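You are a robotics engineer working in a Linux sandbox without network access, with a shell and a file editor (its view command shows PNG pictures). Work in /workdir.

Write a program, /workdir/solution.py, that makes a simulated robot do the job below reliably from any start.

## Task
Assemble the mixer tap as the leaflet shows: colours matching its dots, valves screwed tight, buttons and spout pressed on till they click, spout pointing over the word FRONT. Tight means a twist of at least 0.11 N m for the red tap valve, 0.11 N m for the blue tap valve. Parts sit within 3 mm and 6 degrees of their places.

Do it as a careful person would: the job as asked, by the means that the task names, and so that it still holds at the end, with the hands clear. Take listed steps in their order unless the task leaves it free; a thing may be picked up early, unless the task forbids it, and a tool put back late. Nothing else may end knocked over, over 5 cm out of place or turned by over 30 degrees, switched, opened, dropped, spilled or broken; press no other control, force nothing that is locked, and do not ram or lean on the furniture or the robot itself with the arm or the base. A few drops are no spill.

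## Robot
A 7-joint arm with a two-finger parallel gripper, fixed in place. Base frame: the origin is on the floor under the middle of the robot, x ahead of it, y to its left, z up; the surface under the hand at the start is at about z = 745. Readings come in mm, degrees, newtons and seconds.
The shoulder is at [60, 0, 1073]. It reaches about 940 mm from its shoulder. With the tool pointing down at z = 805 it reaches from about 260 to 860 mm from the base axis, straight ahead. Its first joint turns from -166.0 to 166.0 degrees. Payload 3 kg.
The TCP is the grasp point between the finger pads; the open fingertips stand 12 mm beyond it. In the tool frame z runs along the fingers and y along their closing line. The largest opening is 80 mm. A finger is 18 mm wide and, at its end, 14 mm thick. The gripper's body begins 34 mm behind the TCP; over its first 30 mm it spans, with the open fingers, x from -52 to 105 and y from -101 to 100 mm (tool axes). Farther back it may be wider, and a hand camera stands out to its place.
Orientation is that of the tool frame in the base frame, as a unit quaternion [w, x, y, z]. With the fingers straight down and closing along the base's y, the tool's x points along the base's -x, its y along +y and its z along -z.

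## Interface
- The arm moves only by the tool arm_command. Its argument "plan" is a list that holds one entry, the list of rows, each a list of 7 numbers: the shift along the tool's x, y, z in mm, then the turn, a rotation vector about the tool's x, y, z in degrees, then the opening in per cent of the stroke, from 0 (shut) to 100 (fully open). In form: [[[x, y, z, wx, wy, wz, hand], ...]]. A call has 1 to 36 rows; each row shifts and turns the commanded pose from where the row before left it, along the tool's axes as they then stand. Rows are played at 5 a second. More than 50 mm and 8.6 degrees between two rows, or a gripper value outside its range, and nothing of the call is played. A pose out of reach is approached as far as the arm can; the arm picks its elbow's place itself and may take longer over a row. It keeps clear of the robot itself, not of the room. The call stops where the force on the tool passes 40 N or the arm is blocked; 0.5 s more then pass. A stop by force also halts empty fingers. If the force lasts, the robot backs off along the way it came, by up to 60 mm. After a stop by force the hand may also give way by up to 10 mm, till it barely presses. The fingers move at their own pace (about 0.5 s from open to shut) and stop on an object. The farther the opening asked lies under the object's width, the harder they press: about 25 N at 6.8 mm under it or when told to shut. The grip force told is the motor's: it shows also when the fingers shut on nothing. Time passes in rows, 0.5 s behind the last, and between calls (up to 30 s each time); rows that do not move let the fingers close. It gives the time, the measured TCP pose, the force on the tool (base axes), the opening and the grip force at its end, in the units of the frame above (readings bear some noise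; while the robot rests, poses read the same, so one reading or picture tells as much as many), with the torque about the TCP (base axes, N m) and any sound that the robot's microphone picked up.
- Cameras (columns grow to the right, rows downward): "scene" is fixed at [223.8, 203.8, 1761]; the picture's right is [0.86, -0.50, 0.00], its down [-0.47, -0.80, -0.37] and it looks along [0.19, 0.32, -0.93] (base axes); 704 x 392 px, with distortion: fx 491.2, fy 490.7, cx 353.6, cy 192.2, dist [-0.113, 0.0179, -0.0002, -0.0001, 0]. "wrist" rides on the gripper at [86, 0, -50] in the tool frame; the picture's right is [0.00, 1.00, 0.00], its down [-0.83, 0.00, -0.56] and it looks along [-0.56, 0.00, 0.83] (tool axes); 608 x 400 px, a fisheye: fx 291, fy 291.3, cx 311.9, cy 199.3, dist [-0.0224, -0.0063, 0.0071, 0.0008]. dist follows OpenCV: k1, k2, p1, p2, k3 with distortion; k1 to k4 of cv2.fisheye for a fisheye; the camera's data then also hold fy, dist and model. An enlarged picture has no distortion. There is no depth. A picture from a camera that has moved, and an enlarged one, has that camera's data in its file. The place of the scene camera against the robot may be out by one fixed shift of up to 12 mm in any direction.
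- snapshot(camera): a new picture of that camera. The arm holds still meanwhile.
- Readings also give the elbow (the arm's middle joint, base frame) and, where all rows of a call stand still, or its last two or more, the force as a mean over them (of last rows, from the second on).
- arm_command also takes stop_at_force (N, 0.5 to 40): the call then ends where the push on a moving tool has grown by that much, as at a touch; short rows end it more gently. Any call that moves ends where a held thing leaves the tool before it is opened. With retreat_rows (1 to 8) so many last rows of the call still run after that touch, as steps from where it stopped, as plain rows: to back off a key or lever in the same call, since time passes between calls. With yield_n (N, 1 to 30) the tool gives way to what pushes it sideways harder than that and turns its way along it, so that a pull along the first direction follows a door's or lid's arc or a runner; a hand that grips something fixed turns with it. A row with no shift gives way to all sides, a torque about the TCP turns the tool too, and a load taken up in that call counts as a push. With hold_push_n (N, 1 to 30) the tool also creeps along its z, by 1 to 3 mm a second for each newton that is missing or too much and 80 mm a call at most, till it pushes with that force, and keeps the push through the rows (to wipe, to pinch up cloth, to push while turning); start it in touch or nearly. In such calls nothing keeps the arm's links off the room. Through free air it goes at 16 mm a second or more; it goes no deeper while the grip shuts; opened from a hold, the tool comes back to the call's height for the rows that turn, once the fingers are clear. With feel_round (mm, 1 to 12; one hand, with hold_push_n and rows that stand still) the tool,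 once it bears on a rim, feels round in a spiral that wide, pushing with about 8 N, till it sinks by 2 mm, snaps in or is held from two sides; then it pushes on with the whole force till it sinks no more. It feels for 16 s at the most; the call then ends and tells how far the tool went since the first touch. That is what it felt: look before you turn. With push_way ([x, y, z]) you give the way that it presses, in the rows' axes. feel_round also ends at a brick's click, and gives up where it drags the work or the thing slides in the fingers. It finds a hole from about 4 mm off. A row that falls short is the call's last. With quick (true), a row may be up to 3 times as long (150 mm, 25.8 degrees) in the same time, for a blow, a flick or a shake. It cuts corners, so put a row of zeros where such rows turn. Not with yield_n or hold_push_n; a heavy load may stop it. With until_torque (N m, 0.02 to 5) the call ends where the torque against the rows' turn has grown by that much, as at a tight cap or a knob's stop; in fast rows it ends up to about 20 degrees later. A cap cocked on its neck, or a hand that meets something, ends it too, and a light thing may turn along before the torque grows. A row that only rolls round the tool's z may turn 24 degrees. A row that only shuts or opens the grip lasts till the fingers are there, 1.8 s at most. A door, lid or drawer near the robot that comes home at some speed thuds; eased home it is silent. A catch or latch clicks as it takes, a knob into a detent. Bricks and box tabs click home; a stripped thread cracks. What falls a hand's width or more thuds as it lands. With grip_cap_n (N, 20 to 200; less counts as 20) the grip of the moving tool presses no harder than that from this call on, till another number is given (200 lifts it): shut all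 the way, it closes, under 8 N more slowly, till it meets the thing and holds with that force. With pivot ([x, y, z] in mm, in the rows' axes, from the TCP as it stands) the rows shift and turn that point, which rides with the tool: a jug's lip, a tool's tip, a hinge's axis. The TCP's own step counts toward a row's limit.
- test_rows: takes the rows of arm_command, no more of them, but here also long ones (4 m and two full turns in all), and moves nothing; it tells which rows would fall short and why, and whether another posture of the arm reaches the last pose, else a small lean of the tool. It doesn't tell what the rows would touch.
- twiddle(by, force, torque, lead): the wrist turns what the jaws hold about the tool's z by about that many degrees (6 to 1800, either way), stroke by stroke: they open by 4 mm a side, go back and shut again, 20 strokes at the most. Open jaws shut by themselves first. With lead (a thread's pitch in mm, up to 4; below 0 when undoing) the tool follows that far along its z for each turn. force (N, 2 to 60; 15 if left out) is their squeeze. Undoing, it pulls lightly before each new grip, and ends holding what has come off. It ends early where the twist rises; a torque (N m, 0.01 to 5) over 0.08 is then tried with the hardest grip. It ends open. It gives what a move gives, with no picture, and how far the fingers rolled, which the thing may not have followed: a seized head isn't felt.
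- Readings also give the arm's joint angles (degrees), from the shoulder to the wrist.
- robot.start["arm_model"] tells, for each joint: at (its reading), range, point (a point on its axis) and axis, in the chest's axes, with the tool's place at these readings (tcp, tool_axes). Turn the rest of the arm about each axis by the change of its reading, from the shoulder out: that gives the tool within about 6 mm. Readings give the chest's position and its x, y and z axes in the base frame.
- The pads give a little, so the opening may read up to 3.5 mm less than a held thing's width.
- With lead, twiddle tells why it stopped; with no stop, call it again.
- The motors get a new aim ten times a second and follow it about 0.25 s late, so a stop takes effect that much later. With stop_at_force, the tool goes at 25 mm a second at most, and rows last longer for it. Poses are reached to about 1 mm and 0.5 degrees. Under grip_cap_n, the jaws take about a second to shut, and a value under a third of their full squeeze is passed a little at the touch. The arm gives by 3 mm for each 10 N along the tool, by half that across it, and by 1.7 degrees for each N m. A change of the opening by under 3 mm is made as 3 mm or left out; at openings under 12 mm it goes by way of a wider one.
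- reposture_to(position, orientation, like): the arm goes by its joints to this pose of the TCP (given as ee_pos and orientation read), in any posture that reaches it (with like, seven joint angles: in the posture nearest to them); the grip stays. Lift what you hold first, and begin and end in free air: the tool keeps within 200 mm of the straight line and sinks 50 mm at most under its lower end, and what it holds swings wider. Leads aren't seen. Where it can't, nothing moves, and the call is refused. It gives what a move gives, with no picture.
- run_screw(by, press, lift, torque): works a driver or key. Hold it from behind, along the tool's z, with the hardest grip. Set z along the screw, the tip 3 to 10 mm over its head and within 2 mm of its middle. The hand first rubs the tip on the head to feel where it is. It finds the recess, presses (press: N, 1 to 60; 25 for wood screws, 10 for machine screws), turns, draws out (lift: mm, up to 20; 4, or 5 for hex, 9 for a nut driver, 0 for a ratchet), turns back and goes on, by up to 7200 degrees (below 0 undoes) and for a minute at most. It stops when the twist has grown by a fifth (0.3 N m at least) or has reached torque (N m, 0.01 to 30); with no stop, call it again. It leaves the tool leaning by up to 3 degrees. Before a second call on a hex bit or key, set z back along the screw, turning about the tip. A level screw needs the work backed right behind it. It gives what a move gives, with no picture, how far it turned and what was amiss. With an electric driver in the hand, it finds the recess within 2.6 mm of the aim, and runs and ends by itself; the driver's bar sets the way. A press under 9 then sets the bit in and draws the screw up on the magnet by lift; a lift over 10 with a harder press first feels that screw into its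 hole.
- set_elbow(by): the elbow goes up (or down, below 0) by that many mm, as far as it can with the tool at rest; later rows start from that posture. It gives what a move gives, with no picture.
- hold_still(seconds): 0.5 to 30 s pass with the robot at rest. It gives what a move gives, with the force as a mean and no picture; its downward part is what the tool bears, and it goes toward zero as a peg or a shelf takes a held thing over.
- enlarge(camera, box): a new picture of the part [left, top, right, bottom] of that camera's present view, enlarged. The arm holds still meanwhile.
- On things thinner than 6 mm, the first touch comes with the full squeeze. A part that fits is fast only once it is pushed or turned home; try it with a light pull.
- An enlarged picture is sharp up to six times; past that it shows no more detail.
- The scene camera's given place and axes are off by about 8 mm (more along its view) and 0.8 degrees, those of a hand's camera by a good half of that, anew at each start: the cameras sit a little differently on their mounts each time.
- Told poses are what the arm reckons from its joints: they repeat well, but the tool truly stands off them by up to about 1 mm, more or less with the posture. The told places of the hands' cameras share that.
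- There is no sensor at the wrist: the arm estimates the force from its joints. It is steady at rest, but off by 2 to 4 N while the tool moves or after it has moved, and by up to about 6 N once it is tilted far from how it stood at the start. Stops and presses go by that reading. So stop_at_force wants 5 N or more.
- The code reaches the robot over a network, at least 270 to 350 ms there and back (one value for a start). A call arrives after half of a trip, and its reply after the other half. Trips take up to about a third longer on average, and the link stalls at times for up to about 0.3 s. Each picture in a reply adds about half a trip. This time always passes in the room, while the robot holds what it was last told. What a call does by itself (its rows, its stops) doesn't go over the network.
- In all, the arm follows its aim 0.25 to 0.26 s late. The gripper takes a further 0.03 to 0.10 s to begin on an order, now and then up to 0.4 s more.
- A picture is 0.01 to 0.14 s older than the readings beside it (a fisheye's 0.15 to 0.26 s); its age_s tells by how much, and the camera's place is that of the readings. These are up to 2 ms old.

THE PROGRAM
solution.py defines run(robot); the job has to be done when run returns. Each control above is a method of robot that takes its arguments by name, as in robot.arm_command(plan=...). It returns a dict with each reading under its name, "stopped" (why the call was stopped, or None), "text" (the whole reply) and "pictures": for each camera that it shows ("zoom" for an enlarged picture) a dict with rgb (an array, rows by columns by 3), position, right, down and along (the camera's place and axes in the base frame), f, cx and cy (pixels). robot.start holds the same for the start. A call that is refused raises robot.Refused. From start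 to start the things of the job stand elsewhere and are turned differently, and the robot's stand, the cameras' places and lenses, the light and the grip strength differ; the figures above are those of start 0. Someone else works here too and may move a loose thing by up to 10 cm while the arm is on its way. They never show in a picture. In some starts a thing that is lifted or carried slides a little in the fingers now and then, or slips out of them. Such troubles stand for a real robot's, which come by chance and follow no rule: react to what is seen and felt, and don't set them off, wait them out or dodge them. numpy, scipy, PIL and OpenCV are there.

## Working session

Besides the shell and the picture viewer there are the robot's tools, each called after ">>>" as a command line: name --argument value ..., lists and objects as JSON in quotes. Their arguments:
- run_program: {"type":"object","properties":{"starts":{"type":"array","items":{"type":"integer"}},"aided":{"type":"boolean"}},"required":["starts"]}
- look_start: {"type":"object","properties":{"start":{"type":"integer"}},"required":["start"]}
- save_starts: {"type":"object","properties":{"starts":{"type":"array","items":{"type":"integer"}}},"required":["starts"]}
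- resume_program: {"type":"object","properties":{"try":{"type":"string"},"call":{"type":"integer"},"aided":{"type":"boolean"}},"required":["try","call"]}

Start 0 reads:
t: 0.0
ee_pos: [397.5, 394.2, 1035.3]
orientation: [0.001, -0.001, 1.0, 0.0]
force: [0.0, 0.0, 0.0]
torque: [0.0, 0.0, 0.0]
opening: 79.9
grip_force: 0.1
joint angles: [48.8, -2.6, 0.7, 127.3, 0.0, 55.3, 49.3]
elbow: [103.9, 52.0, 1392.0]
chest position: [0.1, 0.0, 1073.1]
chest axes: [[1.0, -0.0002, 0.0], [0.0002, 1.0, 0.0], [0.0, 0.0, 1.0]]
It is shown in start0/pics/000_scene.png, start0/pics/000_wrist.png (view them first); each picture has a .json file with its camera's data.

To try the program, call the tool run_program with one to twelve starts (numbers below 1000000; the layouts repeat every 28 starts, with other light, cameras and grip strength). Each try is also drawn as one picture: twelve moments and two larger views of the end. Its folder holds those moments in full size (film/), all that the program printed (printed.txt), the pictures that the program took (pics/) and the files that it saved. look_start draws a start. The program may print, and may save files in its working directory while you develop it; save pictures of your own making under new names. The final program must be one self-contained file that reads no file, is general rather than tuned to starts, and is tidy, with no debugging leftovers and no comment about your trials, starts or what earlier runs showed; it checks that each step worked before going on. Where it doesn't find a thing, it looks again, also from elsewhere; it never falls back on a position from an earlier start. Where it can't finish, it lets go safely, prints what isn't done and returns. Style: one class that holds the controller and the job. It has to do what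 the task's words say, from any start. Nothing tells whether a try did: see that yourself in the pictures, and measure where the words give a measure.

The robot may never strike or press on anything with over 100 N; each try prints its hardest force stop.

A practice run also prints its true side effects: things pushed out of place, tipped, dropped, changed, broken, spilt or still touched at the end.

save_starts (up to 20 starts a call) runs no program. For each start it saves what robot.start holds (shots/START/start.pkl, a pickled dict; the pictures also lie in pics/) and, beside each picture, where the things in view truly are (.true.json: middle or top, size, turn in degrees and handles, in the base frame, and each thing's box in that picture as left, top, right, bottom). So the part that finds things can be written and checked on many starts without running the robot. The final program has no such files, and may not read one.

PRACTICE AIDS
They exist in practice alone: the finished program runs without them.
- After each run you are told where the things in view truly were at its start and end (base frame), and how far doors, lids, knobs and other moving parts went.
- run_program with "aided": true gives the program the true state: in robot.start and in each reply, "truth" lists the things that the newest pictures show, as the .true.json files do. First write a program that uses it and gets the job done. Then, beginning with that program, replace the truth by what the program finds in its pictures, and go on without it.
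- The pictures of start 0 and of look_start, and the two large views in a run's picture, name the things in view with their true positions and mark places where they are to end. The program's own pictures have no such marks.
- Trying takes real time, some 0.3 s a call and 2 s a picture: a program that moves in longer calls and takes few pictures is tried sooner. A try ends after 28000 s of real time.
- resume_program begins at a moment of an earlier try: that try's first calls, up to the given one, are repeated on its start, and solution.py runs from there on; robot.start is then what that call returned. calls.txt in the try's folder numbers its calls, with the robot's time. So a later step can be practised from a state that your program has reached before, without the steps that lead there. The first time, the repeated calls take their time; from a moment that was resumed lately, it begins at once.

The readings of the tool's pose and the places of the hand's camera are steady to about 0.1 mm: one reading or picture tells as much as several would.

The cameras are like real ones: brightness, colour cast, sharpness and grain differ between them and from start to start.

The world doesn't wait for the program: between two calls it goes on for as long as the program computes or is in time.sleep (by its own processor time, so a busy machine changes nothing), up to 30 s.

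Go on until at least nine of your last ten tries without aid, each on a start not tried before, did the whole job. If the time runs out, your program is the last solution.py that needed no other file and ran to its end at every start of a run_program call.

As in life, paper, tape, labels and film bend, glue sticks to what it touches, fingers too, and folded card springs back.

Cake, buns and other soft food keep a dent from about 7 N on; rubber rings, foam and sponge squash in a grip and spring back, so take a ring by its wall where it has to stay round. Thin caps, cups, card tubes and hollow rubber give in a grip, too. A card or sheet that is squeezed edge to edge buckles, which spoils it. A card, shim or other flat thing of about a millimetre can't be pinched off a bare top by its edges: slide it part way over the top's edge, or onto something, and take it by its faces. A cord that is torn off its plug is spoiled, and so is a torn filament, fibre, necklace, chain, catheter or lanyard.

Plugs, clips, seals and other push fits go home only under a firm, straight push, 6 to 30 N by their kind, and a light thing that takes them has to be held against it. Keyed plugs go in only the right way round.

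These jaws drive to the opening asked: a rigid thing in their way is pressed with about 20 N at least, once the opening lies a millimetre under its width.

```bash
cd /workdir; ls -laR . | head -50; cat start0/pics/*.json; nproc; free -g; python3 -c "import cv2, numpy, scipy; print(cv2.__version__, numpy.__version__, scipy.__version__)"
```

```text
.:
total 16
drwxr-xr-x  4 agent agent 4096 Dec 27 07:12 .
drwxr-xr-x 22 root  root  4096 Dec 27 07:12 ..
drwxr-xr-x  2 agent agent 4096 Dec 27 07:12 pics
drwxr-xr-x  3 agent agent 4096 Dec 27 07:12 start0

./pics:
total 8
drwxr-xr-x 2 agent agent 4096 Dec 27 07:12 .
drwxr-xr-x 4 agent agent 4096 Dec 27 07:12 ..

./start0:
total 12
drwxr-xr-x 3 agent agent 4096 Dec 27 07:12 .
drwxr-xr-x 4 agent agent 4096 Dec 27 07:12 ..
drwxr-xr-x 2 agent agent 4096 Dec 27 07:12 pics

./start0/pics:
total 672
drwxr-xr-x 2 agent agent   4096 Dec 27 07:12 .
drwxr-xr-x 3 agent agent   4096 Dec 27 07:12 ..
-rw-r--r-- 1 agent agent    275 Jan  1  1970 000_scene.json
-rw-r--r-- 1 agent agent 343985 Jan  1  1970 000_scene.png
-rw-r--r-- 1 agent agent    270 Jan  1  1970 000_wrist.json
-rw-r--r-- 1 agent agent 327177 Jan  1  1970 000_wrist.png
{"position": [223.8, 203.8, 1761.0], "right": [0.8632, -0.5049, 0.0], "down": [-0.4684, -0.8007, -0.3735], "along": [0.1886, 0.3224, -0.9276], "f": 491.2, "cx": 353.6, "cy": 192.2, "fy": 490.7, "dist": [-0.113, 0.0179, -0.0002, -0.0001, 0], "model": "radial", "age_s": 0.105}{"position": [311.2, 393.6, 1085.7], "right": [-0.0026, 1.0, 0.0015], "down": [0.8256, 0.0013, 0.5643], "along": [0.5643, 0.0027, -0.8256], "f": 291.0, "cx": 311.9, "cy": 199.3, "fy": 291.3, "dist": [-0.0224, -0.0063, 0.0071, 0.0008], "model": "fisheye", "age_s": 0.199}2
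               total        used        free      shared  buff/cache   available
Mem:               3           0           3           0           0           3
Swap:              0           0           0
4.12.0 2.3.5 1.16.1
```

View /workdir/start0/pics/000_scene.png

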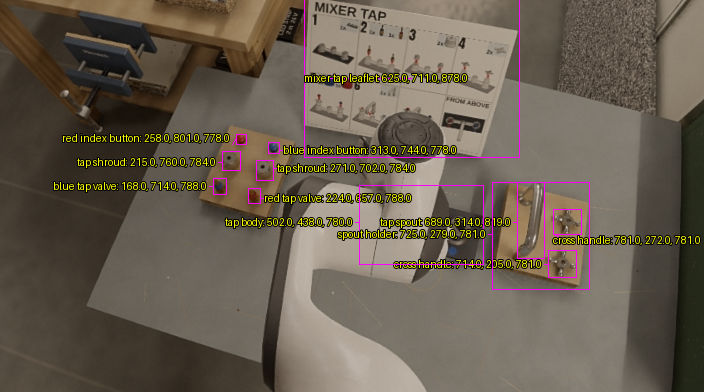

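View /workdir/start0/pics/000_wrist.png

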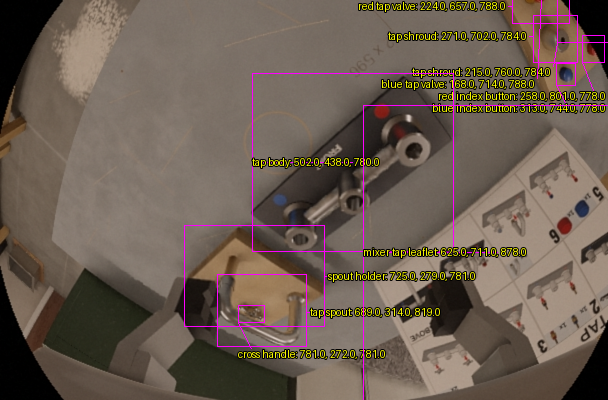

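>>> save_starts --starts '[0,1,2,3,4,5,6,7,8,9,10,11,12,13]'

```text
shots/0: start.pkl, pics/000_scene.true.json, pics/000_wrist.true.json
shots/1: start.pkl, pics/000_scene.true.json, pics/000_wrist.true.json
shots/2: start.pkl, pics/000_scene.true.json, pics/000_wrist.true.json
shots/3: start.pkl, pics/000_scene.true.json, pics/000_wrist.true.json
shots/4: start.pkl, pics/000_scene.true.json, pics/000_wrist.true.json
shots/5: start.pkl, pics/000_scene.true.json, pics/000_wrist.true.json
shots/6: start.pkl, pics/000_scene.true.json, pics/000_wrist.true.json
shots/7: start.pkl, pics/000_scene.true.json, pics/000_wrist.true.json
shots/8: start.pkl, pics/000_scene.true.json, pics/000_wrist.true.json
shots/9: start.pkl, pics/000_scene.true.json, pics/000_wrist.true.json
shots/10: start.pkl, pics/000_scene.true.json, pics/000_wrist.true.json
shots/11: start.pkl, pics/000_scene.true.json, pics/000_wrist.true.json
shots/12: start.pkl, pics/000_scene.true.json, pics/000_wrist.true.json
shots/13: start.pkl, pics/000_scene.true.json, pics/000_wrist.true.json
```

>>> look_start --start 1

```text
t: 0.0
ee_pos: [444.2, 319.2, 1030.9]
orientation: [0.0, 0.0, 1.0, 0.0]
force: [0.0, 0.0, 0.0]
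torque: [0.0, 0.0, 0.0]
opening: 79.9
grip_force: 0.0
joint angles: [38.6, -5.6, 1.1, 131.4, 0.1, 54.2, 39.6]
elbow: [98.9, 32.9, 1396.0]
chest position: [-0.1, -0.0, 1072.9]
chest axes: [[1.0, 0.0, 0.0], [0.0, 1.0, 0.0], [0.0, 0.0, 1.0]]
pictures: runs/002_start1/pics/000_scene.png, runs/002_start1/pics/000_wrist.png
```

```bash
cd /workdir; cat shots/0/pics/000_scene.true.json; echo; cat shots/0/pics/000_wrist.true.json; echo; python3 -c "
import pickle
d=pickle.load(open('shots/0/start.pkl','rb'))
for k,v in d.items():
    if k=='pictures':
        for c,p in v.items():
            print(c,{a:(b if a!='rgb' else b.shape) for a,b in p.items()})
    else: print(k,repr(v))
"; ls shots/0/pics
```

```text
{"time_s": 0.0, "things": [{"name": "tap shroud", "centre": [271.0, 702.0, 784.0], "size": [36.0, 36.0, 27.0], "yaw": -46.0, "tilt": 0, "foot_top_z": [771.0, 798.0], "box": [256, 160, 273, 180]}, {"name": "cross handle", "centre": [714.0, 205.0, 781.0], "size": [58.0, 58.0, 16.0], "yaw": -45.0, "tilt": 0, "foot_top_z": [773.0, 789.0], "box": [548, 250, 576, 277]}, {"name": "tap shroud", "centre": [215.0, 760.0, 784.0], "size": [36.0, 36.0, 27.0], "yaw": -46.0, "tilt": 0, "foot_top_z": [771.0, 798.0], "box": [222, 151, 240, 170]}, {"name": "cross handle", "centre": [781.0, 272.0, 781.0], "size": [58.0, 58.0, 16.0], "yaw": -45.0, "tilt": 0, "foot_top_z": [773.0, 789.0], "box": [553, 209, 581, 234]}, {"name": "red tap valve", "centre": [224.0, 657.0, 788.0], "size": [24.0, 24.0, 70.0], "yaw": -46.0, "tilt": 0, "foot_top_z": [753.0, 823.0], "box": [248, 188, 260, 203]}, {"name": "red index button", "centre": [258.0, 801.0, 778.0], "size": [21.0, 21.0, 14.0], "yaw": -46.0, "tilt": 0, "foot_top_z": [771.0, 785.0], "box": [236, 134, 246, 144]}, {"name": "blue tap valve", "centre":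 [168.0, 714.0, 788.0], "size": [24.0, 24.0, 70.0], "yaw": -46.0, "tilt": 0, "foot_top_z": [753.0, 823.0], "box": [213, 178, 226, 194]}, {"name": "blue index button", "centre": [313.0, 744.0, 778.0], "size": [21.0, 21.0, 14.0], "yaw": -46.0, "tilt": 0, "foot_top_z": [771.0, 785.0], "box": [268, 142, 279, 153]}, {"name": "tap spout", "centre": [689.0, 314.0, 819.0], "size": [32.0, 164.0, 133.0], "yaw": -45.0, "tilt": 0, "foot_top_z": [753.0, 886.0], "box": [517, 182, 544, 258]}, {"name": "tap body", "centre": [502.0, 438.0, 780.0], "size": [280.0, 110.0, 70.0], "yaw": -45.0, "tilt": 0, "foot_top_z": [745.0, 815.0], "box": [359, 185, 483, 264]}, {"name": "mixer tap leaflet", "centre": [625.0, 711.0, 878.0], "size": [420.0, 193.0, 265.0], "yaw": -41.0, "tilt": 0, "foot_top_z": [745.0, 1010.0], "box": [304, -2, 519, 157]}, {"name": "spout holder", "centre": [725.0, 279.0, 781.0], "size": [180.0, 190.0, 73.0], "yaw": -45.0, "tilt": 0, "foot_top_z": [745.0, 818.0], "box": [492, 182, 589, 289]}]}
{"time_s": 0.0, "things": [{"name": "tap shroud", "centre": [271.0, 702.0, 784.0], "size": [36.0, 36.0, 27.0], "yaw": -46.0, "tilt": 0, "foot_top_z": [771.0, 798.0], "box": [533, 15, 577, 62]}, {"name": "cross handle", "centre": [714.0, 205.0, 781.0], "size": [58.0, 58.0, 16.0], "yaw": -45.0, "tilt": 0, "foot_top_z": [773.0, 789.0]}, {"name": "tap shroud", "centre": [215.0, 760.0, 784.0], "size": [36.0, 36.0, 27.0], "yaw": -46.0, "tilt": 0, "foot_top_z": [771.0, 798.0], "box": [557, -16, 608, 42]}, {"name": "cross handle", "centre": [781.0, 272.0, 781.0], "size": [58.0, 58.0, 16.0], "yaw": -45.0, "tilt": 0, "foot_top_z": [773.0, 789.0], "box": [238, 305, 264, 322]}, {"name": "red tap valve", "centre": [224.0, 657.0, 788.0], "size": [24.0, 24.0, 70.0], "yaw": -46.0, "tilt": 0, "foot_top_z":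 [753.0, 823.0], "box": [512, -28, 569, 23]}, {"name": "red index button", "centre": [258.0, 801.0, 778.0], "size": [21.0, 21.0, 14.0], "yaw": -46.0, "tilt": 0, "foot_top_z": [771.0, 785.0], "box": [582, 35, 604, 62]}, {"name": "blue tap valve", "centre": [168.0, 714.0, 788.0], "size": [24.0, 24.0, 70.0], "yaw": -46.0, "tilt": 0, "foot_top_z": [753.0, 823.0], "box": [541, -53, 592, -1]}, {"name": "blue index button", "centre": [313.0, 744.0, 778.0], "size": [21.0, 21.0, 14.0], "yaw": -46.0, "tilt": 0, "foot_top_z": [771.0, 785.0], "box": [556, 63, 575, 85]}, {"name": "tap spout", "centre": [689.0, 314.0, 819.0], "size": [32.0, 164.0, 133.0], "yaw": -45.0, "tilt": 0, "foot_top_z": [753.0, 886.0], "box": [217, 274, 306, 346]}, {"name": "tap body", "centre": [502.0, 438.0, 780.0], "size": [280.0, 110.0, 70.0], "yaw": -45.0, "tilt": 0, "foot_top_z": [745.0, 815.0], "box": [252, 73, 453, 251]}, {"name": "mixer tap leaflet", "centre": [625.0, 711.0, 878.0], "size": [420.0, 193.0, 265.0], "yaw": -41.0, "tilt": 0, "foot_top_z": [745.0, 1010.0], "box": [363, 105, 632, 405]}, {"name": "spout holder", "centre": [725.0, 279.0, 781.0], "size": [180.0, 190.0, 73.0], "yaw": -45.0, "tilt": 0, "foot_top_z": [745.0, 818.0], "box": [184, 225, 324, 326]}]}
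stopped None
text 't: 0.0\nee_pos: [397.5, 394.2, 1035.3]\norientation: [0.001, -0.001, 1.0, 0.0]\nforce: [0.0, 0.0, 0.0]\ntorque: [0.0, 0.0, 0.0]\nopening: 79.9\ngrip_force: 0.1\njoint angles: [48.8, -2.6, 0.7, 127.3, 0.0, 55.3, 49.3]\nelbow: [103.9, 52.0, 1392.0]\nchest position: [0.1, 0.0, 1073.1]\nchest axes: [[1.0, -0.0002, 0.0], [0.0002, 1.0, 0.0], [0.0, 0.0, 1.0]]'
t 0.0
ee_pos [397.5, 394.2, 1035.3]
orientation [0.001, -0.001, 1.0, 0.0]
force [0.0, 0.0, 0.0]
torque [0.0, 0.0, 0.0]
opening 79.9
grip_force 0.1
joint angles [48.8, -2.6, 0.7, 127.3, 0.0, 55.3, 49.3]
elbow [103.9, 52.0, 1392.0]
chest position [0.1, 0.0, 1073.1]
chest axes [[1.0, -0.0002, 0.0], [0.0002, 1.0, 0.0], [0.0, 0.0, 1.0]]
scene {'position': array([ 223.8,  203.8, 1761. ]), 'right': array([ 0.8632, -0.5049,  0.    ]), 'down': array([-0.4684, -0.8007, -0.3735]), 'along': array([ 0.1886,  0.3224, -0.9276]), 'f': 491.2, 'cx': 353.6, 'cy': 192.2, 'fy': 490.7, 'dist': array([-1.13e-01,  1.79e-02, -2.00e-04, -1.00e-04,  0.00e+00]), 'model': 'radial', 'age_s': 0.105, 'rgb': (392, 704, 3)}
wrist {'position': array([ 311.2,  393.6, 1085.7]), 'right': array([-0.0026,  1.    ,  0.0015]), 'down': array([0.8256, 0.0013, 0.5643]), 'along': array([ 0.5643,  0.0027, -0.8256]), 'f': 291.0, 'cx': 311.9, 'cy': 199.3, 'fy': 291.3, 'dist': array([-0.0224, -0.0063,  0.0071,  0.0008]), 'model': 'fisheye', 'age_s': 0.199, 'rgb': (400, 608, 3)}
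arm_model {'at': [48.77, -2.63, 0.68, 127.28, -0.02, 55.27, 49.32], 'range': [[-164.0, 164.0], [-99.0, 99.0], [-164.0, 164.0], [6.0, 174.0], [-164.0, 164.0], [-33.0, 179.0], [-209.0, 119.0]], 'point': [[60.0, 0.0, 0.0], [60.0, 0.0, 0.0], [50.4, -10.9, 315.7], [104.0, 51.7, 319.5], [339.9, 327.3, 169.0], [339.9, 327.3, 169.0], [397.3, 394.3, 62.2]], 'axis': [[0.0, 0.0, 1.0], [-0.7521, 0.6591, 0.0], [-0.0303, -0.0346, 0.9989], [-0.7599, 0.6501, -0.0005], [0.5351, 0.6249, -0.5685], [-0.76, 0.65, -0.0008], [0.0016, 0.0007, -1.0]], 'slides': [False, False, False, False, False, False, False], 'tcp': [397.5, 394.4, -37.8], 'tool_axes': [[-1.0, -0.0025, -0.0016], [-0.0025, 1.0, 0.0007], [0.0016, 0.0007, -1.0]]}
000_scene.json
000_scene.png
000_scene.true.json
000_wrist.json
000_wrist.png
000_wrist.true.json
```

View /workdir/runs/002_start1/pics/000_scene.png

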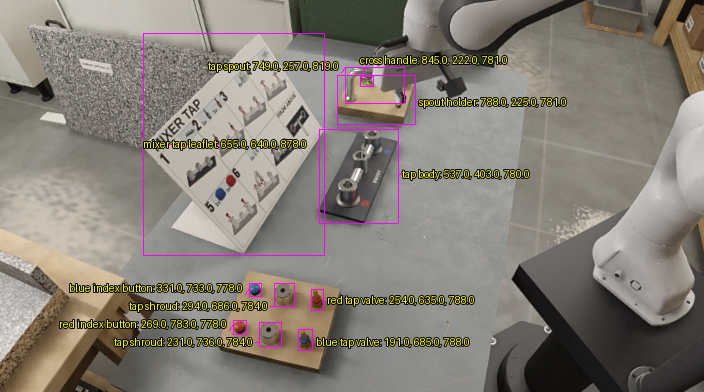

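```bash
cd /workdir; cat > mont.py <<'E'
import sys, cv2, numpy as np
def mont(files, cols, out, scale=1.0, labels=True):
    ims=[cv2.imread(f) for f in files]
    h=max(i.shape[0] for i in ims); w=max(i.shape[1] for i in ims)
    rows=(len(ims)+cols-1)//cols
    M=np.zeros((rows*h,cols*w,3),np.uint8)
    for k,i in enumerate(ims):
        i=i.copy()
        if labels: cv2.putText(i,files[k][-34:],(4,14),0,0.45,(0,255,255),1)
        M[(k//cols)*h:(k//cols)*h+i.shape[0],(k%cols)*w:(k%cols)*w+i.shape[1]]=i
    if scale!=1: M=cv2.resize(M,None,fx=scale,fy=scale,interpolation=cv2.INTER_AREA if scale<1 else cv2.INTER_CUBIC)
    cv2.imwrite(out,M)
if __name__=='__main__':
    mont(sys.argv[4:],int(sys.argv[2]),sys.argv[1],float(sys.argv[3]))
E
python3 mont.py pics/m1.png 3 0.85 shots/{2,3,4,5,6,7,8,9,10,11,12,13}/pics/000_scene.png
python3 - <<'E'
import json,pickle
for s in range(14):
    d=pickle.load(open(f'shots/{s}/start.pkl','rb'))
    t=json.load(open(f'shots/{s}/pics/000_scene.true.json'))['things']
    print(s,d['ee_pos'],d['orientation'],d['joint angles'],d['chest position'],d['pictures']['scene']['position'],d['pictures']['scene']['rgb'].shape,d['pictures']['wrist']['rgb'].shape,d['pictures']['wrist']['f'])
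    print('   ',[ (x['name'].replace('tap ','').replace('index ',''),[int(a) for a in x['centre']],int(x['yaw'])) for x in sorted(t,key=lambda x:x['name']) if 'button' not in x['name'] and 'shroud' not in x['name'] and 'handle' not in x['name']])
E
```

```text
0 [397.5, 394.2, 1035.3] [0.001, -0.001, 1.0, 0.0] [48.8, -2.6, 0.7, 127.3, 0.0, 55.3, 49.3] [0.1, 0.0, 1073.1] [ 223.8  203.8 1761. ] (392, 704, 3) (400, 608, 3) 291.0
    [('blue valve', [168, 714, 788], -46), ('mixer leaflet', [625, 711, 878], -41), ('red valve', [224, 657, 788], -46), ('spout holder', [725, 279, 781], -45), ('body', [502, 438, 780], -45), ('spout', [689, 314, 819], -45)]
1 [444.2, 319.2, 1030.9] [0.0, 0.0, 1.0, 0.0] [38.6, -5.6, 1.1, 131.4, 0.1, 54.2, 39.6] [-0.1, -0.0, 1072.9] [-134.8  735.  1543.5] (392, 704, 3) (400, 608, 3) 291.0
    [('blue valve', [191, 685, 788], -38), ('mixer leaflet', [655, 640, 878], -47), ('red valve', [254, 635, 788], -38), ('spout holder', [788, 225, 781], -41), ('body', [537, 403, 780], -45), ('spout', [749, 257, 819], -41)]
2 [68.0, 535.2, 1059.6] [0.0, 0.0, 1.0, 0.0] [86.9, -1.4, 2.2, 122.0, 0.1, 59.4, 89.1] [-0.0, 0.0, 1072.9] [ 344.6  262.2 1792.6] (392, 704, 3) (400, 608, 3) 291.0
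    [('blue valve', [205, 693, 788], -50), ('red valve', [257, 632, 788], -50), ('spout', [724, 278, 819], -45), ('valve holder', [277, 701, 758], -50)]
3 [134.3, 486.6, 1092.0] [0.0, 0.0, 1.0, 0.0] [77.6, -10.4, 3.6, 127.2, 0.7, 63.1, 80.7] [-0.0, 0.2, 1073.0] [ 200.8  226.1 1770.1] (392, 704, 3) (400, 608, 3) 291.0
    [('blue valve', [220, 717, 788], -45), ('red valve', [277, 661, 788], -45), ('spout', [759, 314, 819], -45), ('valve holder', [291, 731, 758], -45)]
4 [196.4, 369.2, 1093.7] [0.0, 0.0, 1.0, -0.001] [68.7, -28.2, 0.9, 143.5, 0.5, 64.7, 69.3] [-0.0, 0.1, 1073.0] [ 702.1 -251.3 1395.8] (392, 704, 3) (400, 608, 3) 291.0
    [('blue valve', [153, 718, 788], -45), ('red valve', [210, 661, 788], -45), ('spout', [689, 314, 819], -45)]
5 [200.3, 320.9, 1069.3] [0.0, 0.001, 1.0, 0.0] [65.7, -35.7, 0.6, 152.8, 0.4, 62.9, 66.0] [0.0, 0.0, 1073.0] [-352.1  667.5 1887.1] (392, 704, 3) (400, 608, 3) 291.0
    [('blue valve', [177, 734, 788], -36), ('red valve', [242, 687, 788], -36), ('spout', [724, 349, 819], -45)]
6 [-46.6, 407.2, 1026.3] [-0.001, 0.0, 1.0, 0.0] [74.4, -21.4, 29.6, 145.4, 12.9, 54.1, 94.6] [0.0, 0.0, 1072.8] [ 284.1   84.9 1834.9] (392, 704, 3) (400, 608, 3) 291.0
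    [('blue valve', [252, 676, 788], -36), ('red valve', [317, 628, 788], -36), ('spout', [795, 278, 819], -45)]
7 [354.5, 433.4, 1057.8] [0.0, 0.0, 1.0, 0.0] [55.6, -3.2, 0.2, 124.4, 0.0, 58.8, 55.8] [0.0, -0.0, 1072.9] [ 570.6 -344.3 1403.6] (392, 704, 3) (400, 608, 3) 291.0
    [('blue valve', [198, 681, 788], -35), ('red valve', [264, 635, 788], -35), ('body', [537, 403, 780], -45), ('spout', [724, 278, 819], -45), ('valve holder', [265, 707, 758], -35)]
8 [-38.0, 400.7, 1041.3] [0.0, 0.0, 1.0, 0.0] [72.1, -24.8, 30.4, 145.5, 14.6, 57.2, 92.1] [-0.0, 0.0, 1072.9] [ 234.9  277.5 1837.5] (392, 704, 3) (400, 608, 3) 291.0
    [('blue valve', [106, 745, 788], -37), ('red valve', [170, 697, 788], -37), ('spout', [653, 349, 819], -45)]
9 [433.5, 276.4, 1011.9] [0.0, 0.0, 1.0, -0.001] [36.4, -9.8, 0.1, 139.1, 0.0, 50.8, 36.5] [-0.0, -0.1, 1073.1] [ 405.3  164.9 1796. ] (392, 704, 3) (400, 608, 3) 291.0
    [('blue valve', [240, 656, 788], -47), ('red valve', [294, 597, 788], -47), ('spout holder', [796, 208, 781], -45), ('body', [573, 368, 780], -45), ('spout', [759, 243, 819], -45)]
10 [478.4, 229.3, 1104.7] [0.0, 0.0, 1.0, 0.0] [27.8, -13.6, 0.9, 128.6, 0.2, 64.9, 28.5] [-0.1, -0.2, 1073.0] [ 258.6  318.7 1779.1] (392, 704, 3) (400, 608, 3) 291.0
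    [('blue valve', [254, 711, 788], -43), ('red valve', [312, 656, 788], -43), ('body', [573, 438, 780], -45), ('spout', [759, 314, 819], -45)]
11 [409.7, 254.2, 1081.3] [0.0, 0.0, 1.0, 0.0] [35.2, -20.4, 0.8, 138.7, 0.3, 61.7, 35.7] [0.0, 0.1, 1073.1] [ 317.7  212.8 1812.2] (392, 704, 3) (400, 608, 3) 291.0
    [('blue valve', [150, 723, 788], -40), ('red valve', [211, 671, 788], -40), ('body', [502, 438, 780], -45), ('spout', [725, 294, 819], -46)]
12 [344.1, 441.4, 1053.6] [0.0, 0.002, 1.0, 0.0] [57.0, -2.8, 0.2, 124.6, -0.1, 58.2, 57.5] [0.1, 0.2, 1072.9] [-335.7  491.9 1128.8] (392, 704, 3) (400, 608, 3) 291.0
    [('blue valve', [254, 595, 788], -44), ('red valve', [312, 539, 788], -44), ('body', [608, 332, 780], -45), ('spout', [795, 208, 819], -45), ('valve holder', [325, 610, 758], -44)]
13 [326.7, 317.6, 1109.5] [0.0, 0.0, 1.0, 0.0] [61.7, -25.4, -10.5, 138.4, -4.9, 66.7, 54.2] [-0.0, 0.1, 1073.0] [-635.7  679.8 1299.5] (392, 704, 3) (400, 608, 3) 291.0
    [('blue valve', [240, 646, 788], -44), ('red valve', [297, 590, 788], -44), ('body', [573, 368, 780], -45), ('spout', [796, 233, 819], -49)]
```

View /workdir/pics/m1.png

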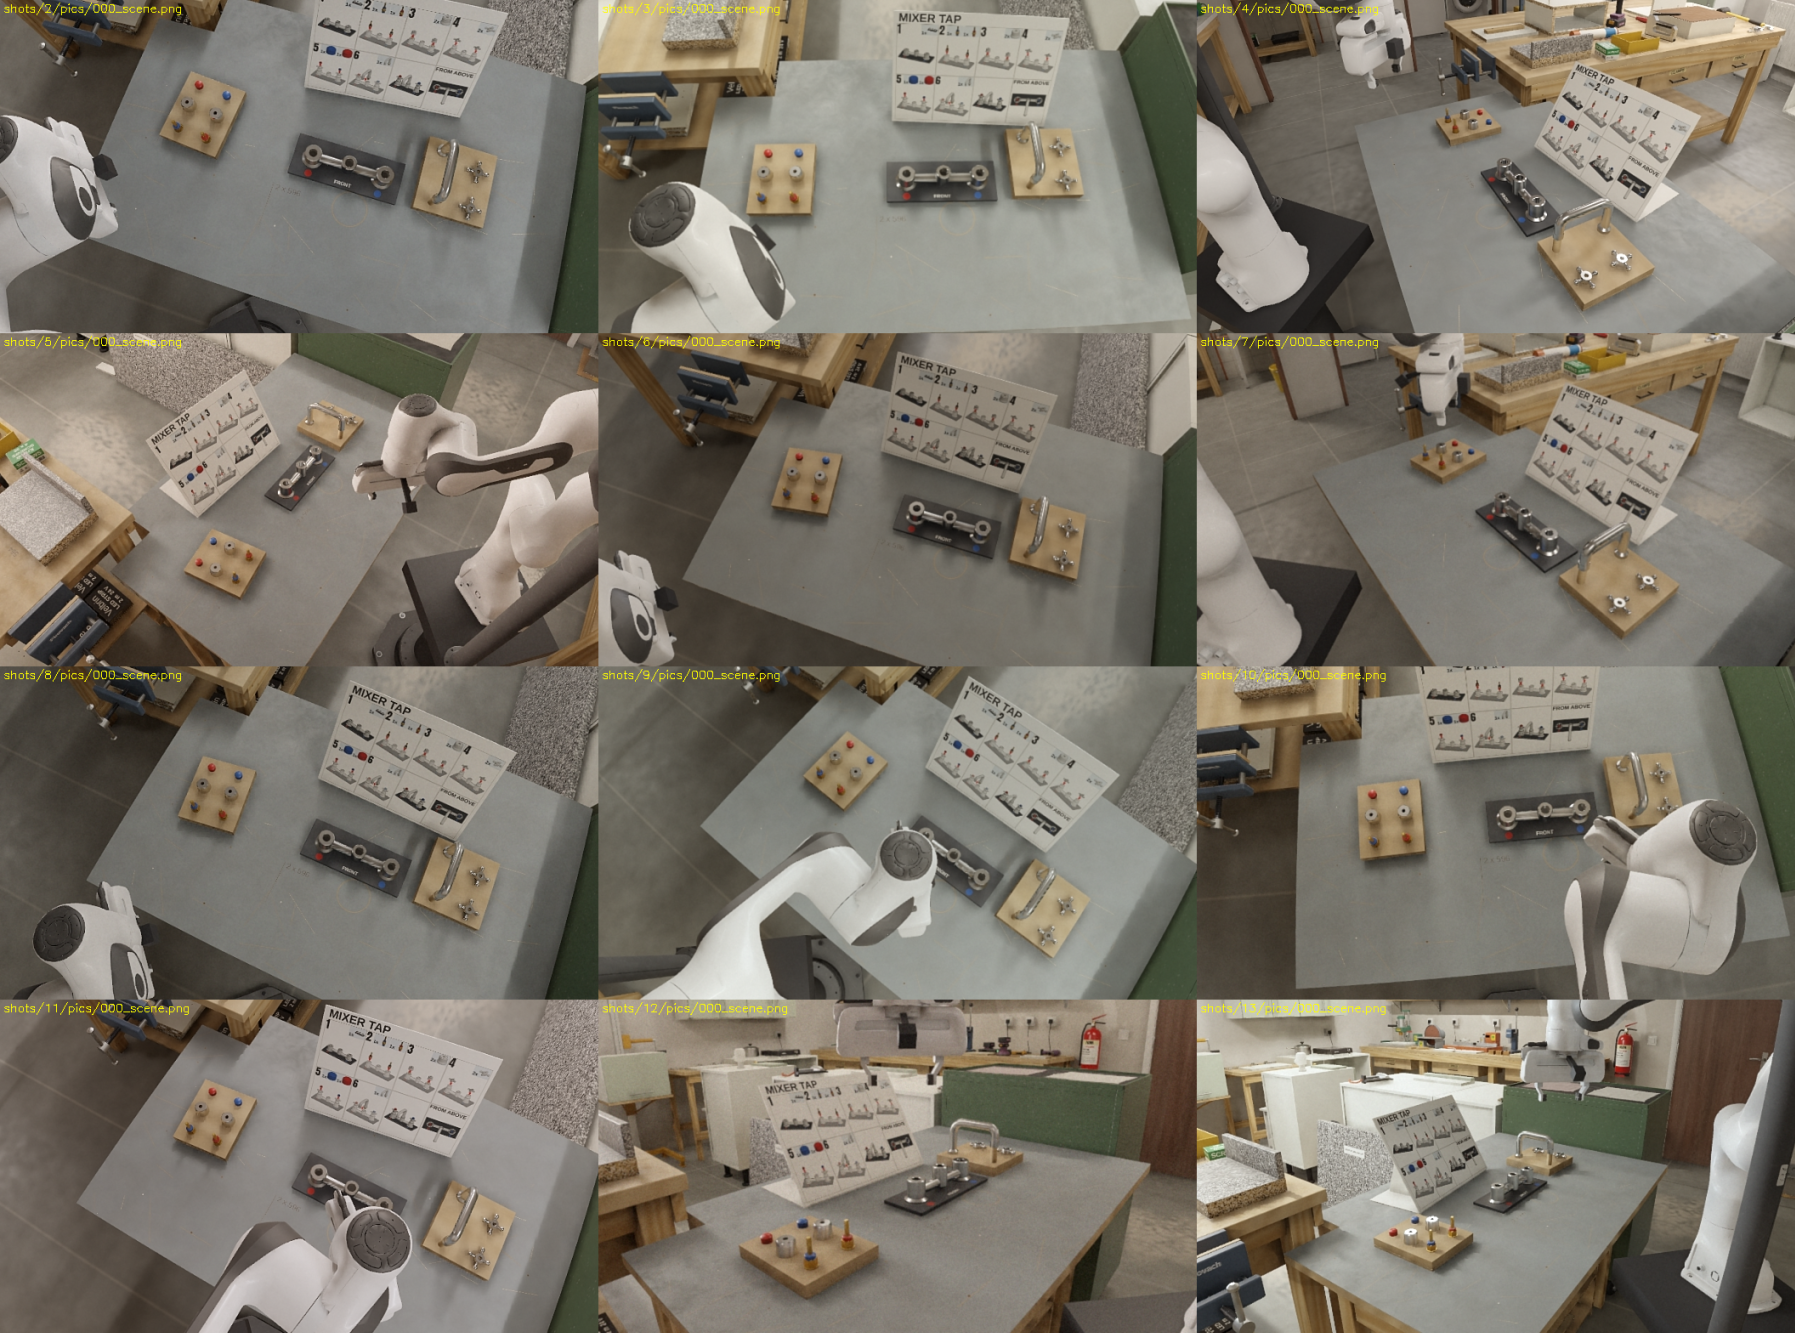

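>>> save_starts --starts '[14,15,16,17,18,19,20,21,22,23,24,25,26,27]'

```text
shots/14: start.pkl, pics/000_scene.true.json, pics/000_wrist.true.json
shots/15: start.pkl, pics/000_scene.true.json, pics/000_wrist.true.json
shots/16: start.pkl, pics/000_scene.true.json, pics/000_wrist.true.json
shots/17: start.pkl, pics/000_scene.true.json, pics/000_wrist.true.json
shots/18: start.pkl, pics/000_scene.true.json, pics/000_wrist.true.json
shots/19: start.pkl, pics/000_scene.true.json, pics/000_wrist.true.json
shots/20: start.pkl, pics/000_scene.true.json, pics/000_wrist.true.json
shots/21: start.pkl, pics/000_scene.true.json, pics/000_wrist.true.json
shots/22: start.pkl, pics/000_scene.true.json, pics/000_wrist.true.json
shots/23: start.pkl, pics/000_scene.true.json, pics/000_wrist.true.json
shots/24: start.pkl, pics/000_scene.true.json, pics/000_wrist.true.json
shots/25: start.pkl, pics/000_scene.true.json, pics/000_wrist.true.json
shots/26: start.pkl, pics/000_scene.true.json, pics/000_wrist.true.json
shots/27: start.pkl, pics/000_scene.true.json, pics/000_wrist.true.json
```

```bash
cd /workdir; cat > solution.py <<'E'
import numpy as np, cv2
def run(robot):
    print(robot.start.keys())
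    print([a for a in dir(robot) if not a.startswith('_')])
    def z(box):
        r=robot.enlarge(camera='scene',box=box)
        p=r['pictures']['zoom']
        print({a:(b if a!='rgb' else b.shape) for a,b in p.items()})
        print(r['text'])
    z([340,0,560,150])
    z([345,10,455,80])
    z([445,10,560,85])
    z([340,70,450,145])
    z([440,70,550,150])
    z([335,180,475,245])
    z([170,160,260,260])
    z([470,135,580,240])
E
```

```text
(no output)
```

>>> run_program --starts '[3]' --aided true

```text
start 3: the program ran to its end; ended at 4 s after 8 calls; force stops 0; side effects: none; picture: runs/004_start3/film.png
truly, at the start (base frame, mm): tap shroud middle [323.0, 707.0, 784.0], turned -45.0 degrees; cross handle middle [785.0, 205.0, 781.0], turned -45.0 degrees; tap shroud middle [266.0, 763.0, 784.0], turned -45.0 degrees; cross handle middle [852.0, 272.0, 781.0], turned -45.0 degrees; red tap valve middle [277.0, 661.0, 788.0], turned -45.0 degrees; red index button middle [309.0, 806.0, 778.0], turned -45.0 degrees; blue tap valve middle [220.0, 717.0, 788.0], turned -45.0 degrees; blue index button middle [365.0, 749.0, 778.0], turned -45.0 degrees; tap spout middle [759.0, 314.0, 819.0], turned -45.0 degrees; valve holder middle [291.0, 731.0, 758.0], turned -45.0 degrees
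truly, at the end (base frame, mm): tap shroud middle [323.0, 707.0, 784.0], turned -45.0 degrees; cross handle middle [785.0, 205.0, 781.0], turned -45.0 degrees; tap shroud middle [266.0, 763.0, 784.0], turned -45.0 degrees; cross handle middle [852.0, 272.0, 781.0], turned -45.0 degrees; red tap valve middle [277.0, 661.0, 788.0], turned -45.0 degrees; red index button middle [309.0, 806.0, 778.0], turned -45.0 degrees; blue tap valve middle [220.0, 717.0, 788.0], turned -45.0 degrees; blue index button middle [365.0, 749.0, 778.0], turned -45.0 degrees; tap spout middle [759.0, 314.0, 819.0], turned -45.0 degrees; valve holder middle [291.0, 731.0, 758.0], turned -45.0 degrees
tion', 'chest axes', 'truth', 'pictures', 'arm_model'])
['Refused', 'start']
{'position': array([ 200.8,  226.1, 1770.1]), 'right': array([ 0.6913, -0.7226,  0.    ]), 'down': array([-0.6558, -0.6274, -0.4199]), 'along': array([ 0.3034,  0.2903, -0.9076]), 'f': 1216.1, 'cx': 103.5, 'cy': 495.0, 'age_s': 0.024, 'rgb': (390, 704, 3)}
2.48 times; it has an f, cx and cy of its own
{'position': array([ 200.8,  226.1, 1770.1]), 'right': array([ 0.6913, -0.7226,  0.    ]), 'down': array([-0.6558, -0.6274, -0.4199]), 'along': array([ 0.3034,  0.2903, -0.9076]), 'f': 2619.4, 'cx': 99.3, 'cy': 992.9, 'age_s': 0.022, 'rgb': (390, 704, 3)}
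5.33 times; it has an f, cx and cy of its own
{'position': array([ 200.8,  226.1, 1770.1]), 'right': array([ 0.6913, -0.7226,  0.    ]), 'down': array([-0.6558, -0.6274, -0.4199]), 'along': array([ 0.3034,  0.2903, -0.9076]), 'f': 2373.0, 'cx': -388.3, 'cy': 913.7, 'age_s': 0.03, 'rgb': (390, 704, 3)}
4.83 times; it has an f, cx and cy of its own
{'position': array([ 200.8,  226.1, 1770.1]), 'right': array([ 0.6913, -0.7226,  0.    ]), 'down': array([-0.6558, -0.6274, -0.4199]), 'along': array([ 0.3034,  0.2903, -0.9076]), 'f': 2509.0, 'cx': 137.7, 'cy': 631.8, 'age_s': 0.025, 'rgb': (390, 704, 3)}
5.11 times; it has an f, cx and cy of its own
{'position': array([ 200.8,  226.1, 1770.1]), 'right': array([ 0.6913, -0.7226,  0.    ]), 'down': array([-0.6558, -0.6274, -0.4199]), 'along': array([ 0.3034,  0.2903, -0.9076]), 'f': 2309.2, 'cx': -325.7, 'cy': 589.9, 'age_s': 0.043, 'rgb': (390, 704, 3)}
4.70 times; it has an f, cx and cy of its own
{'position': array([ 200.8,  226.1, 1770.1]), 'right': array([ 0.6913, -0.7226,  0.    ]), 'down': array([-0.6558, -0.6274, -0.4199]), 'along': array([ 0.3034,  0.2903, -0.9076]), 'f': 2451.5, 'cx': 92.7, 'cy': 92.9, 'age_s': 0.028, 'rgb': (390, 704, 3)}
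4.99 times; it has an f, cx and cy of its own
{'position': array([ 200.8,  226.1, 1770.1]), 'right': array([ 0.6913, -0.7226,  0.    ]), 'down': array([-0.6558, -0.6274, -0.4199]), 'along': array([ 0.3034,  0.2903, -0.9076]), 'f': 1883.4, 'cx': 890.7, 'cy': 125.3, 'age_s': 0.036, 'rgb': (390, 704, 3)}
3.83 times; it has an f, cx and cy of its own
{'position': array([ 200.8,  226.1, 1770.1]), 'right': array([ 0.6913, -0.7226,  0.    ]), 'down': array([-0.6558, -0.6274, -0.4199]), 'along': array([ 0.3034,  0.2903, -0.9076]), 'f': 1777.4, 'cx': -280.6, 'cy': 212.4, 'age_s': 0.034, 'rgb': (390, 704, 3)}
3.62 times; it has an f, cx and cy of its own
```

```bash
cd /workdir; ls -R runs/004_start3; cat runs/004_start3/calls.txt; python3 mont.py pics/m1.png 2 1.3 runs/004_start3/pics/00[2-5]_zoom.png;  python3 mont.py pics/m2.png 2 1.3 runs/004_start3/pics/00[1678]_zoom.png
```

```text
runs/004_start3:
calls.txt
film
film.png
pics
printed.txt
solution.py

runs/004_start3/film:
00_0s.png
01_0s.png
02_0s.png
03_0s.png
04_0s.png
05_0s.png
06_4s.png
07_4s.png
08_4s.png
09_4s.png
10_4s.png
11_4s.png

runs/004_start3/pics:
000_scene.json
000_scene.png
000_wrist.json
000_wrist.png
001_zoom.json
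001_zoom.png
002_zoom.json
002_zoom.png
003_zoom.json
003_zoom.png
004_zoom.json
004_zoom.png
005_zoom.json
005_zoom.png
006_zoom.json
006_zoom.png
007_zoom.json
007_zoom.png
008_zoom.json
008_zoom.png
1 0.2 s enlarge
2 0.7 s enlarge
3 1.2 s enlarge
4 1.7 s enlarge
5 2.2 s enlarge
6 2.8 s enlarge
7 3.3 s enlarge
8 3.8 s enlarge
```

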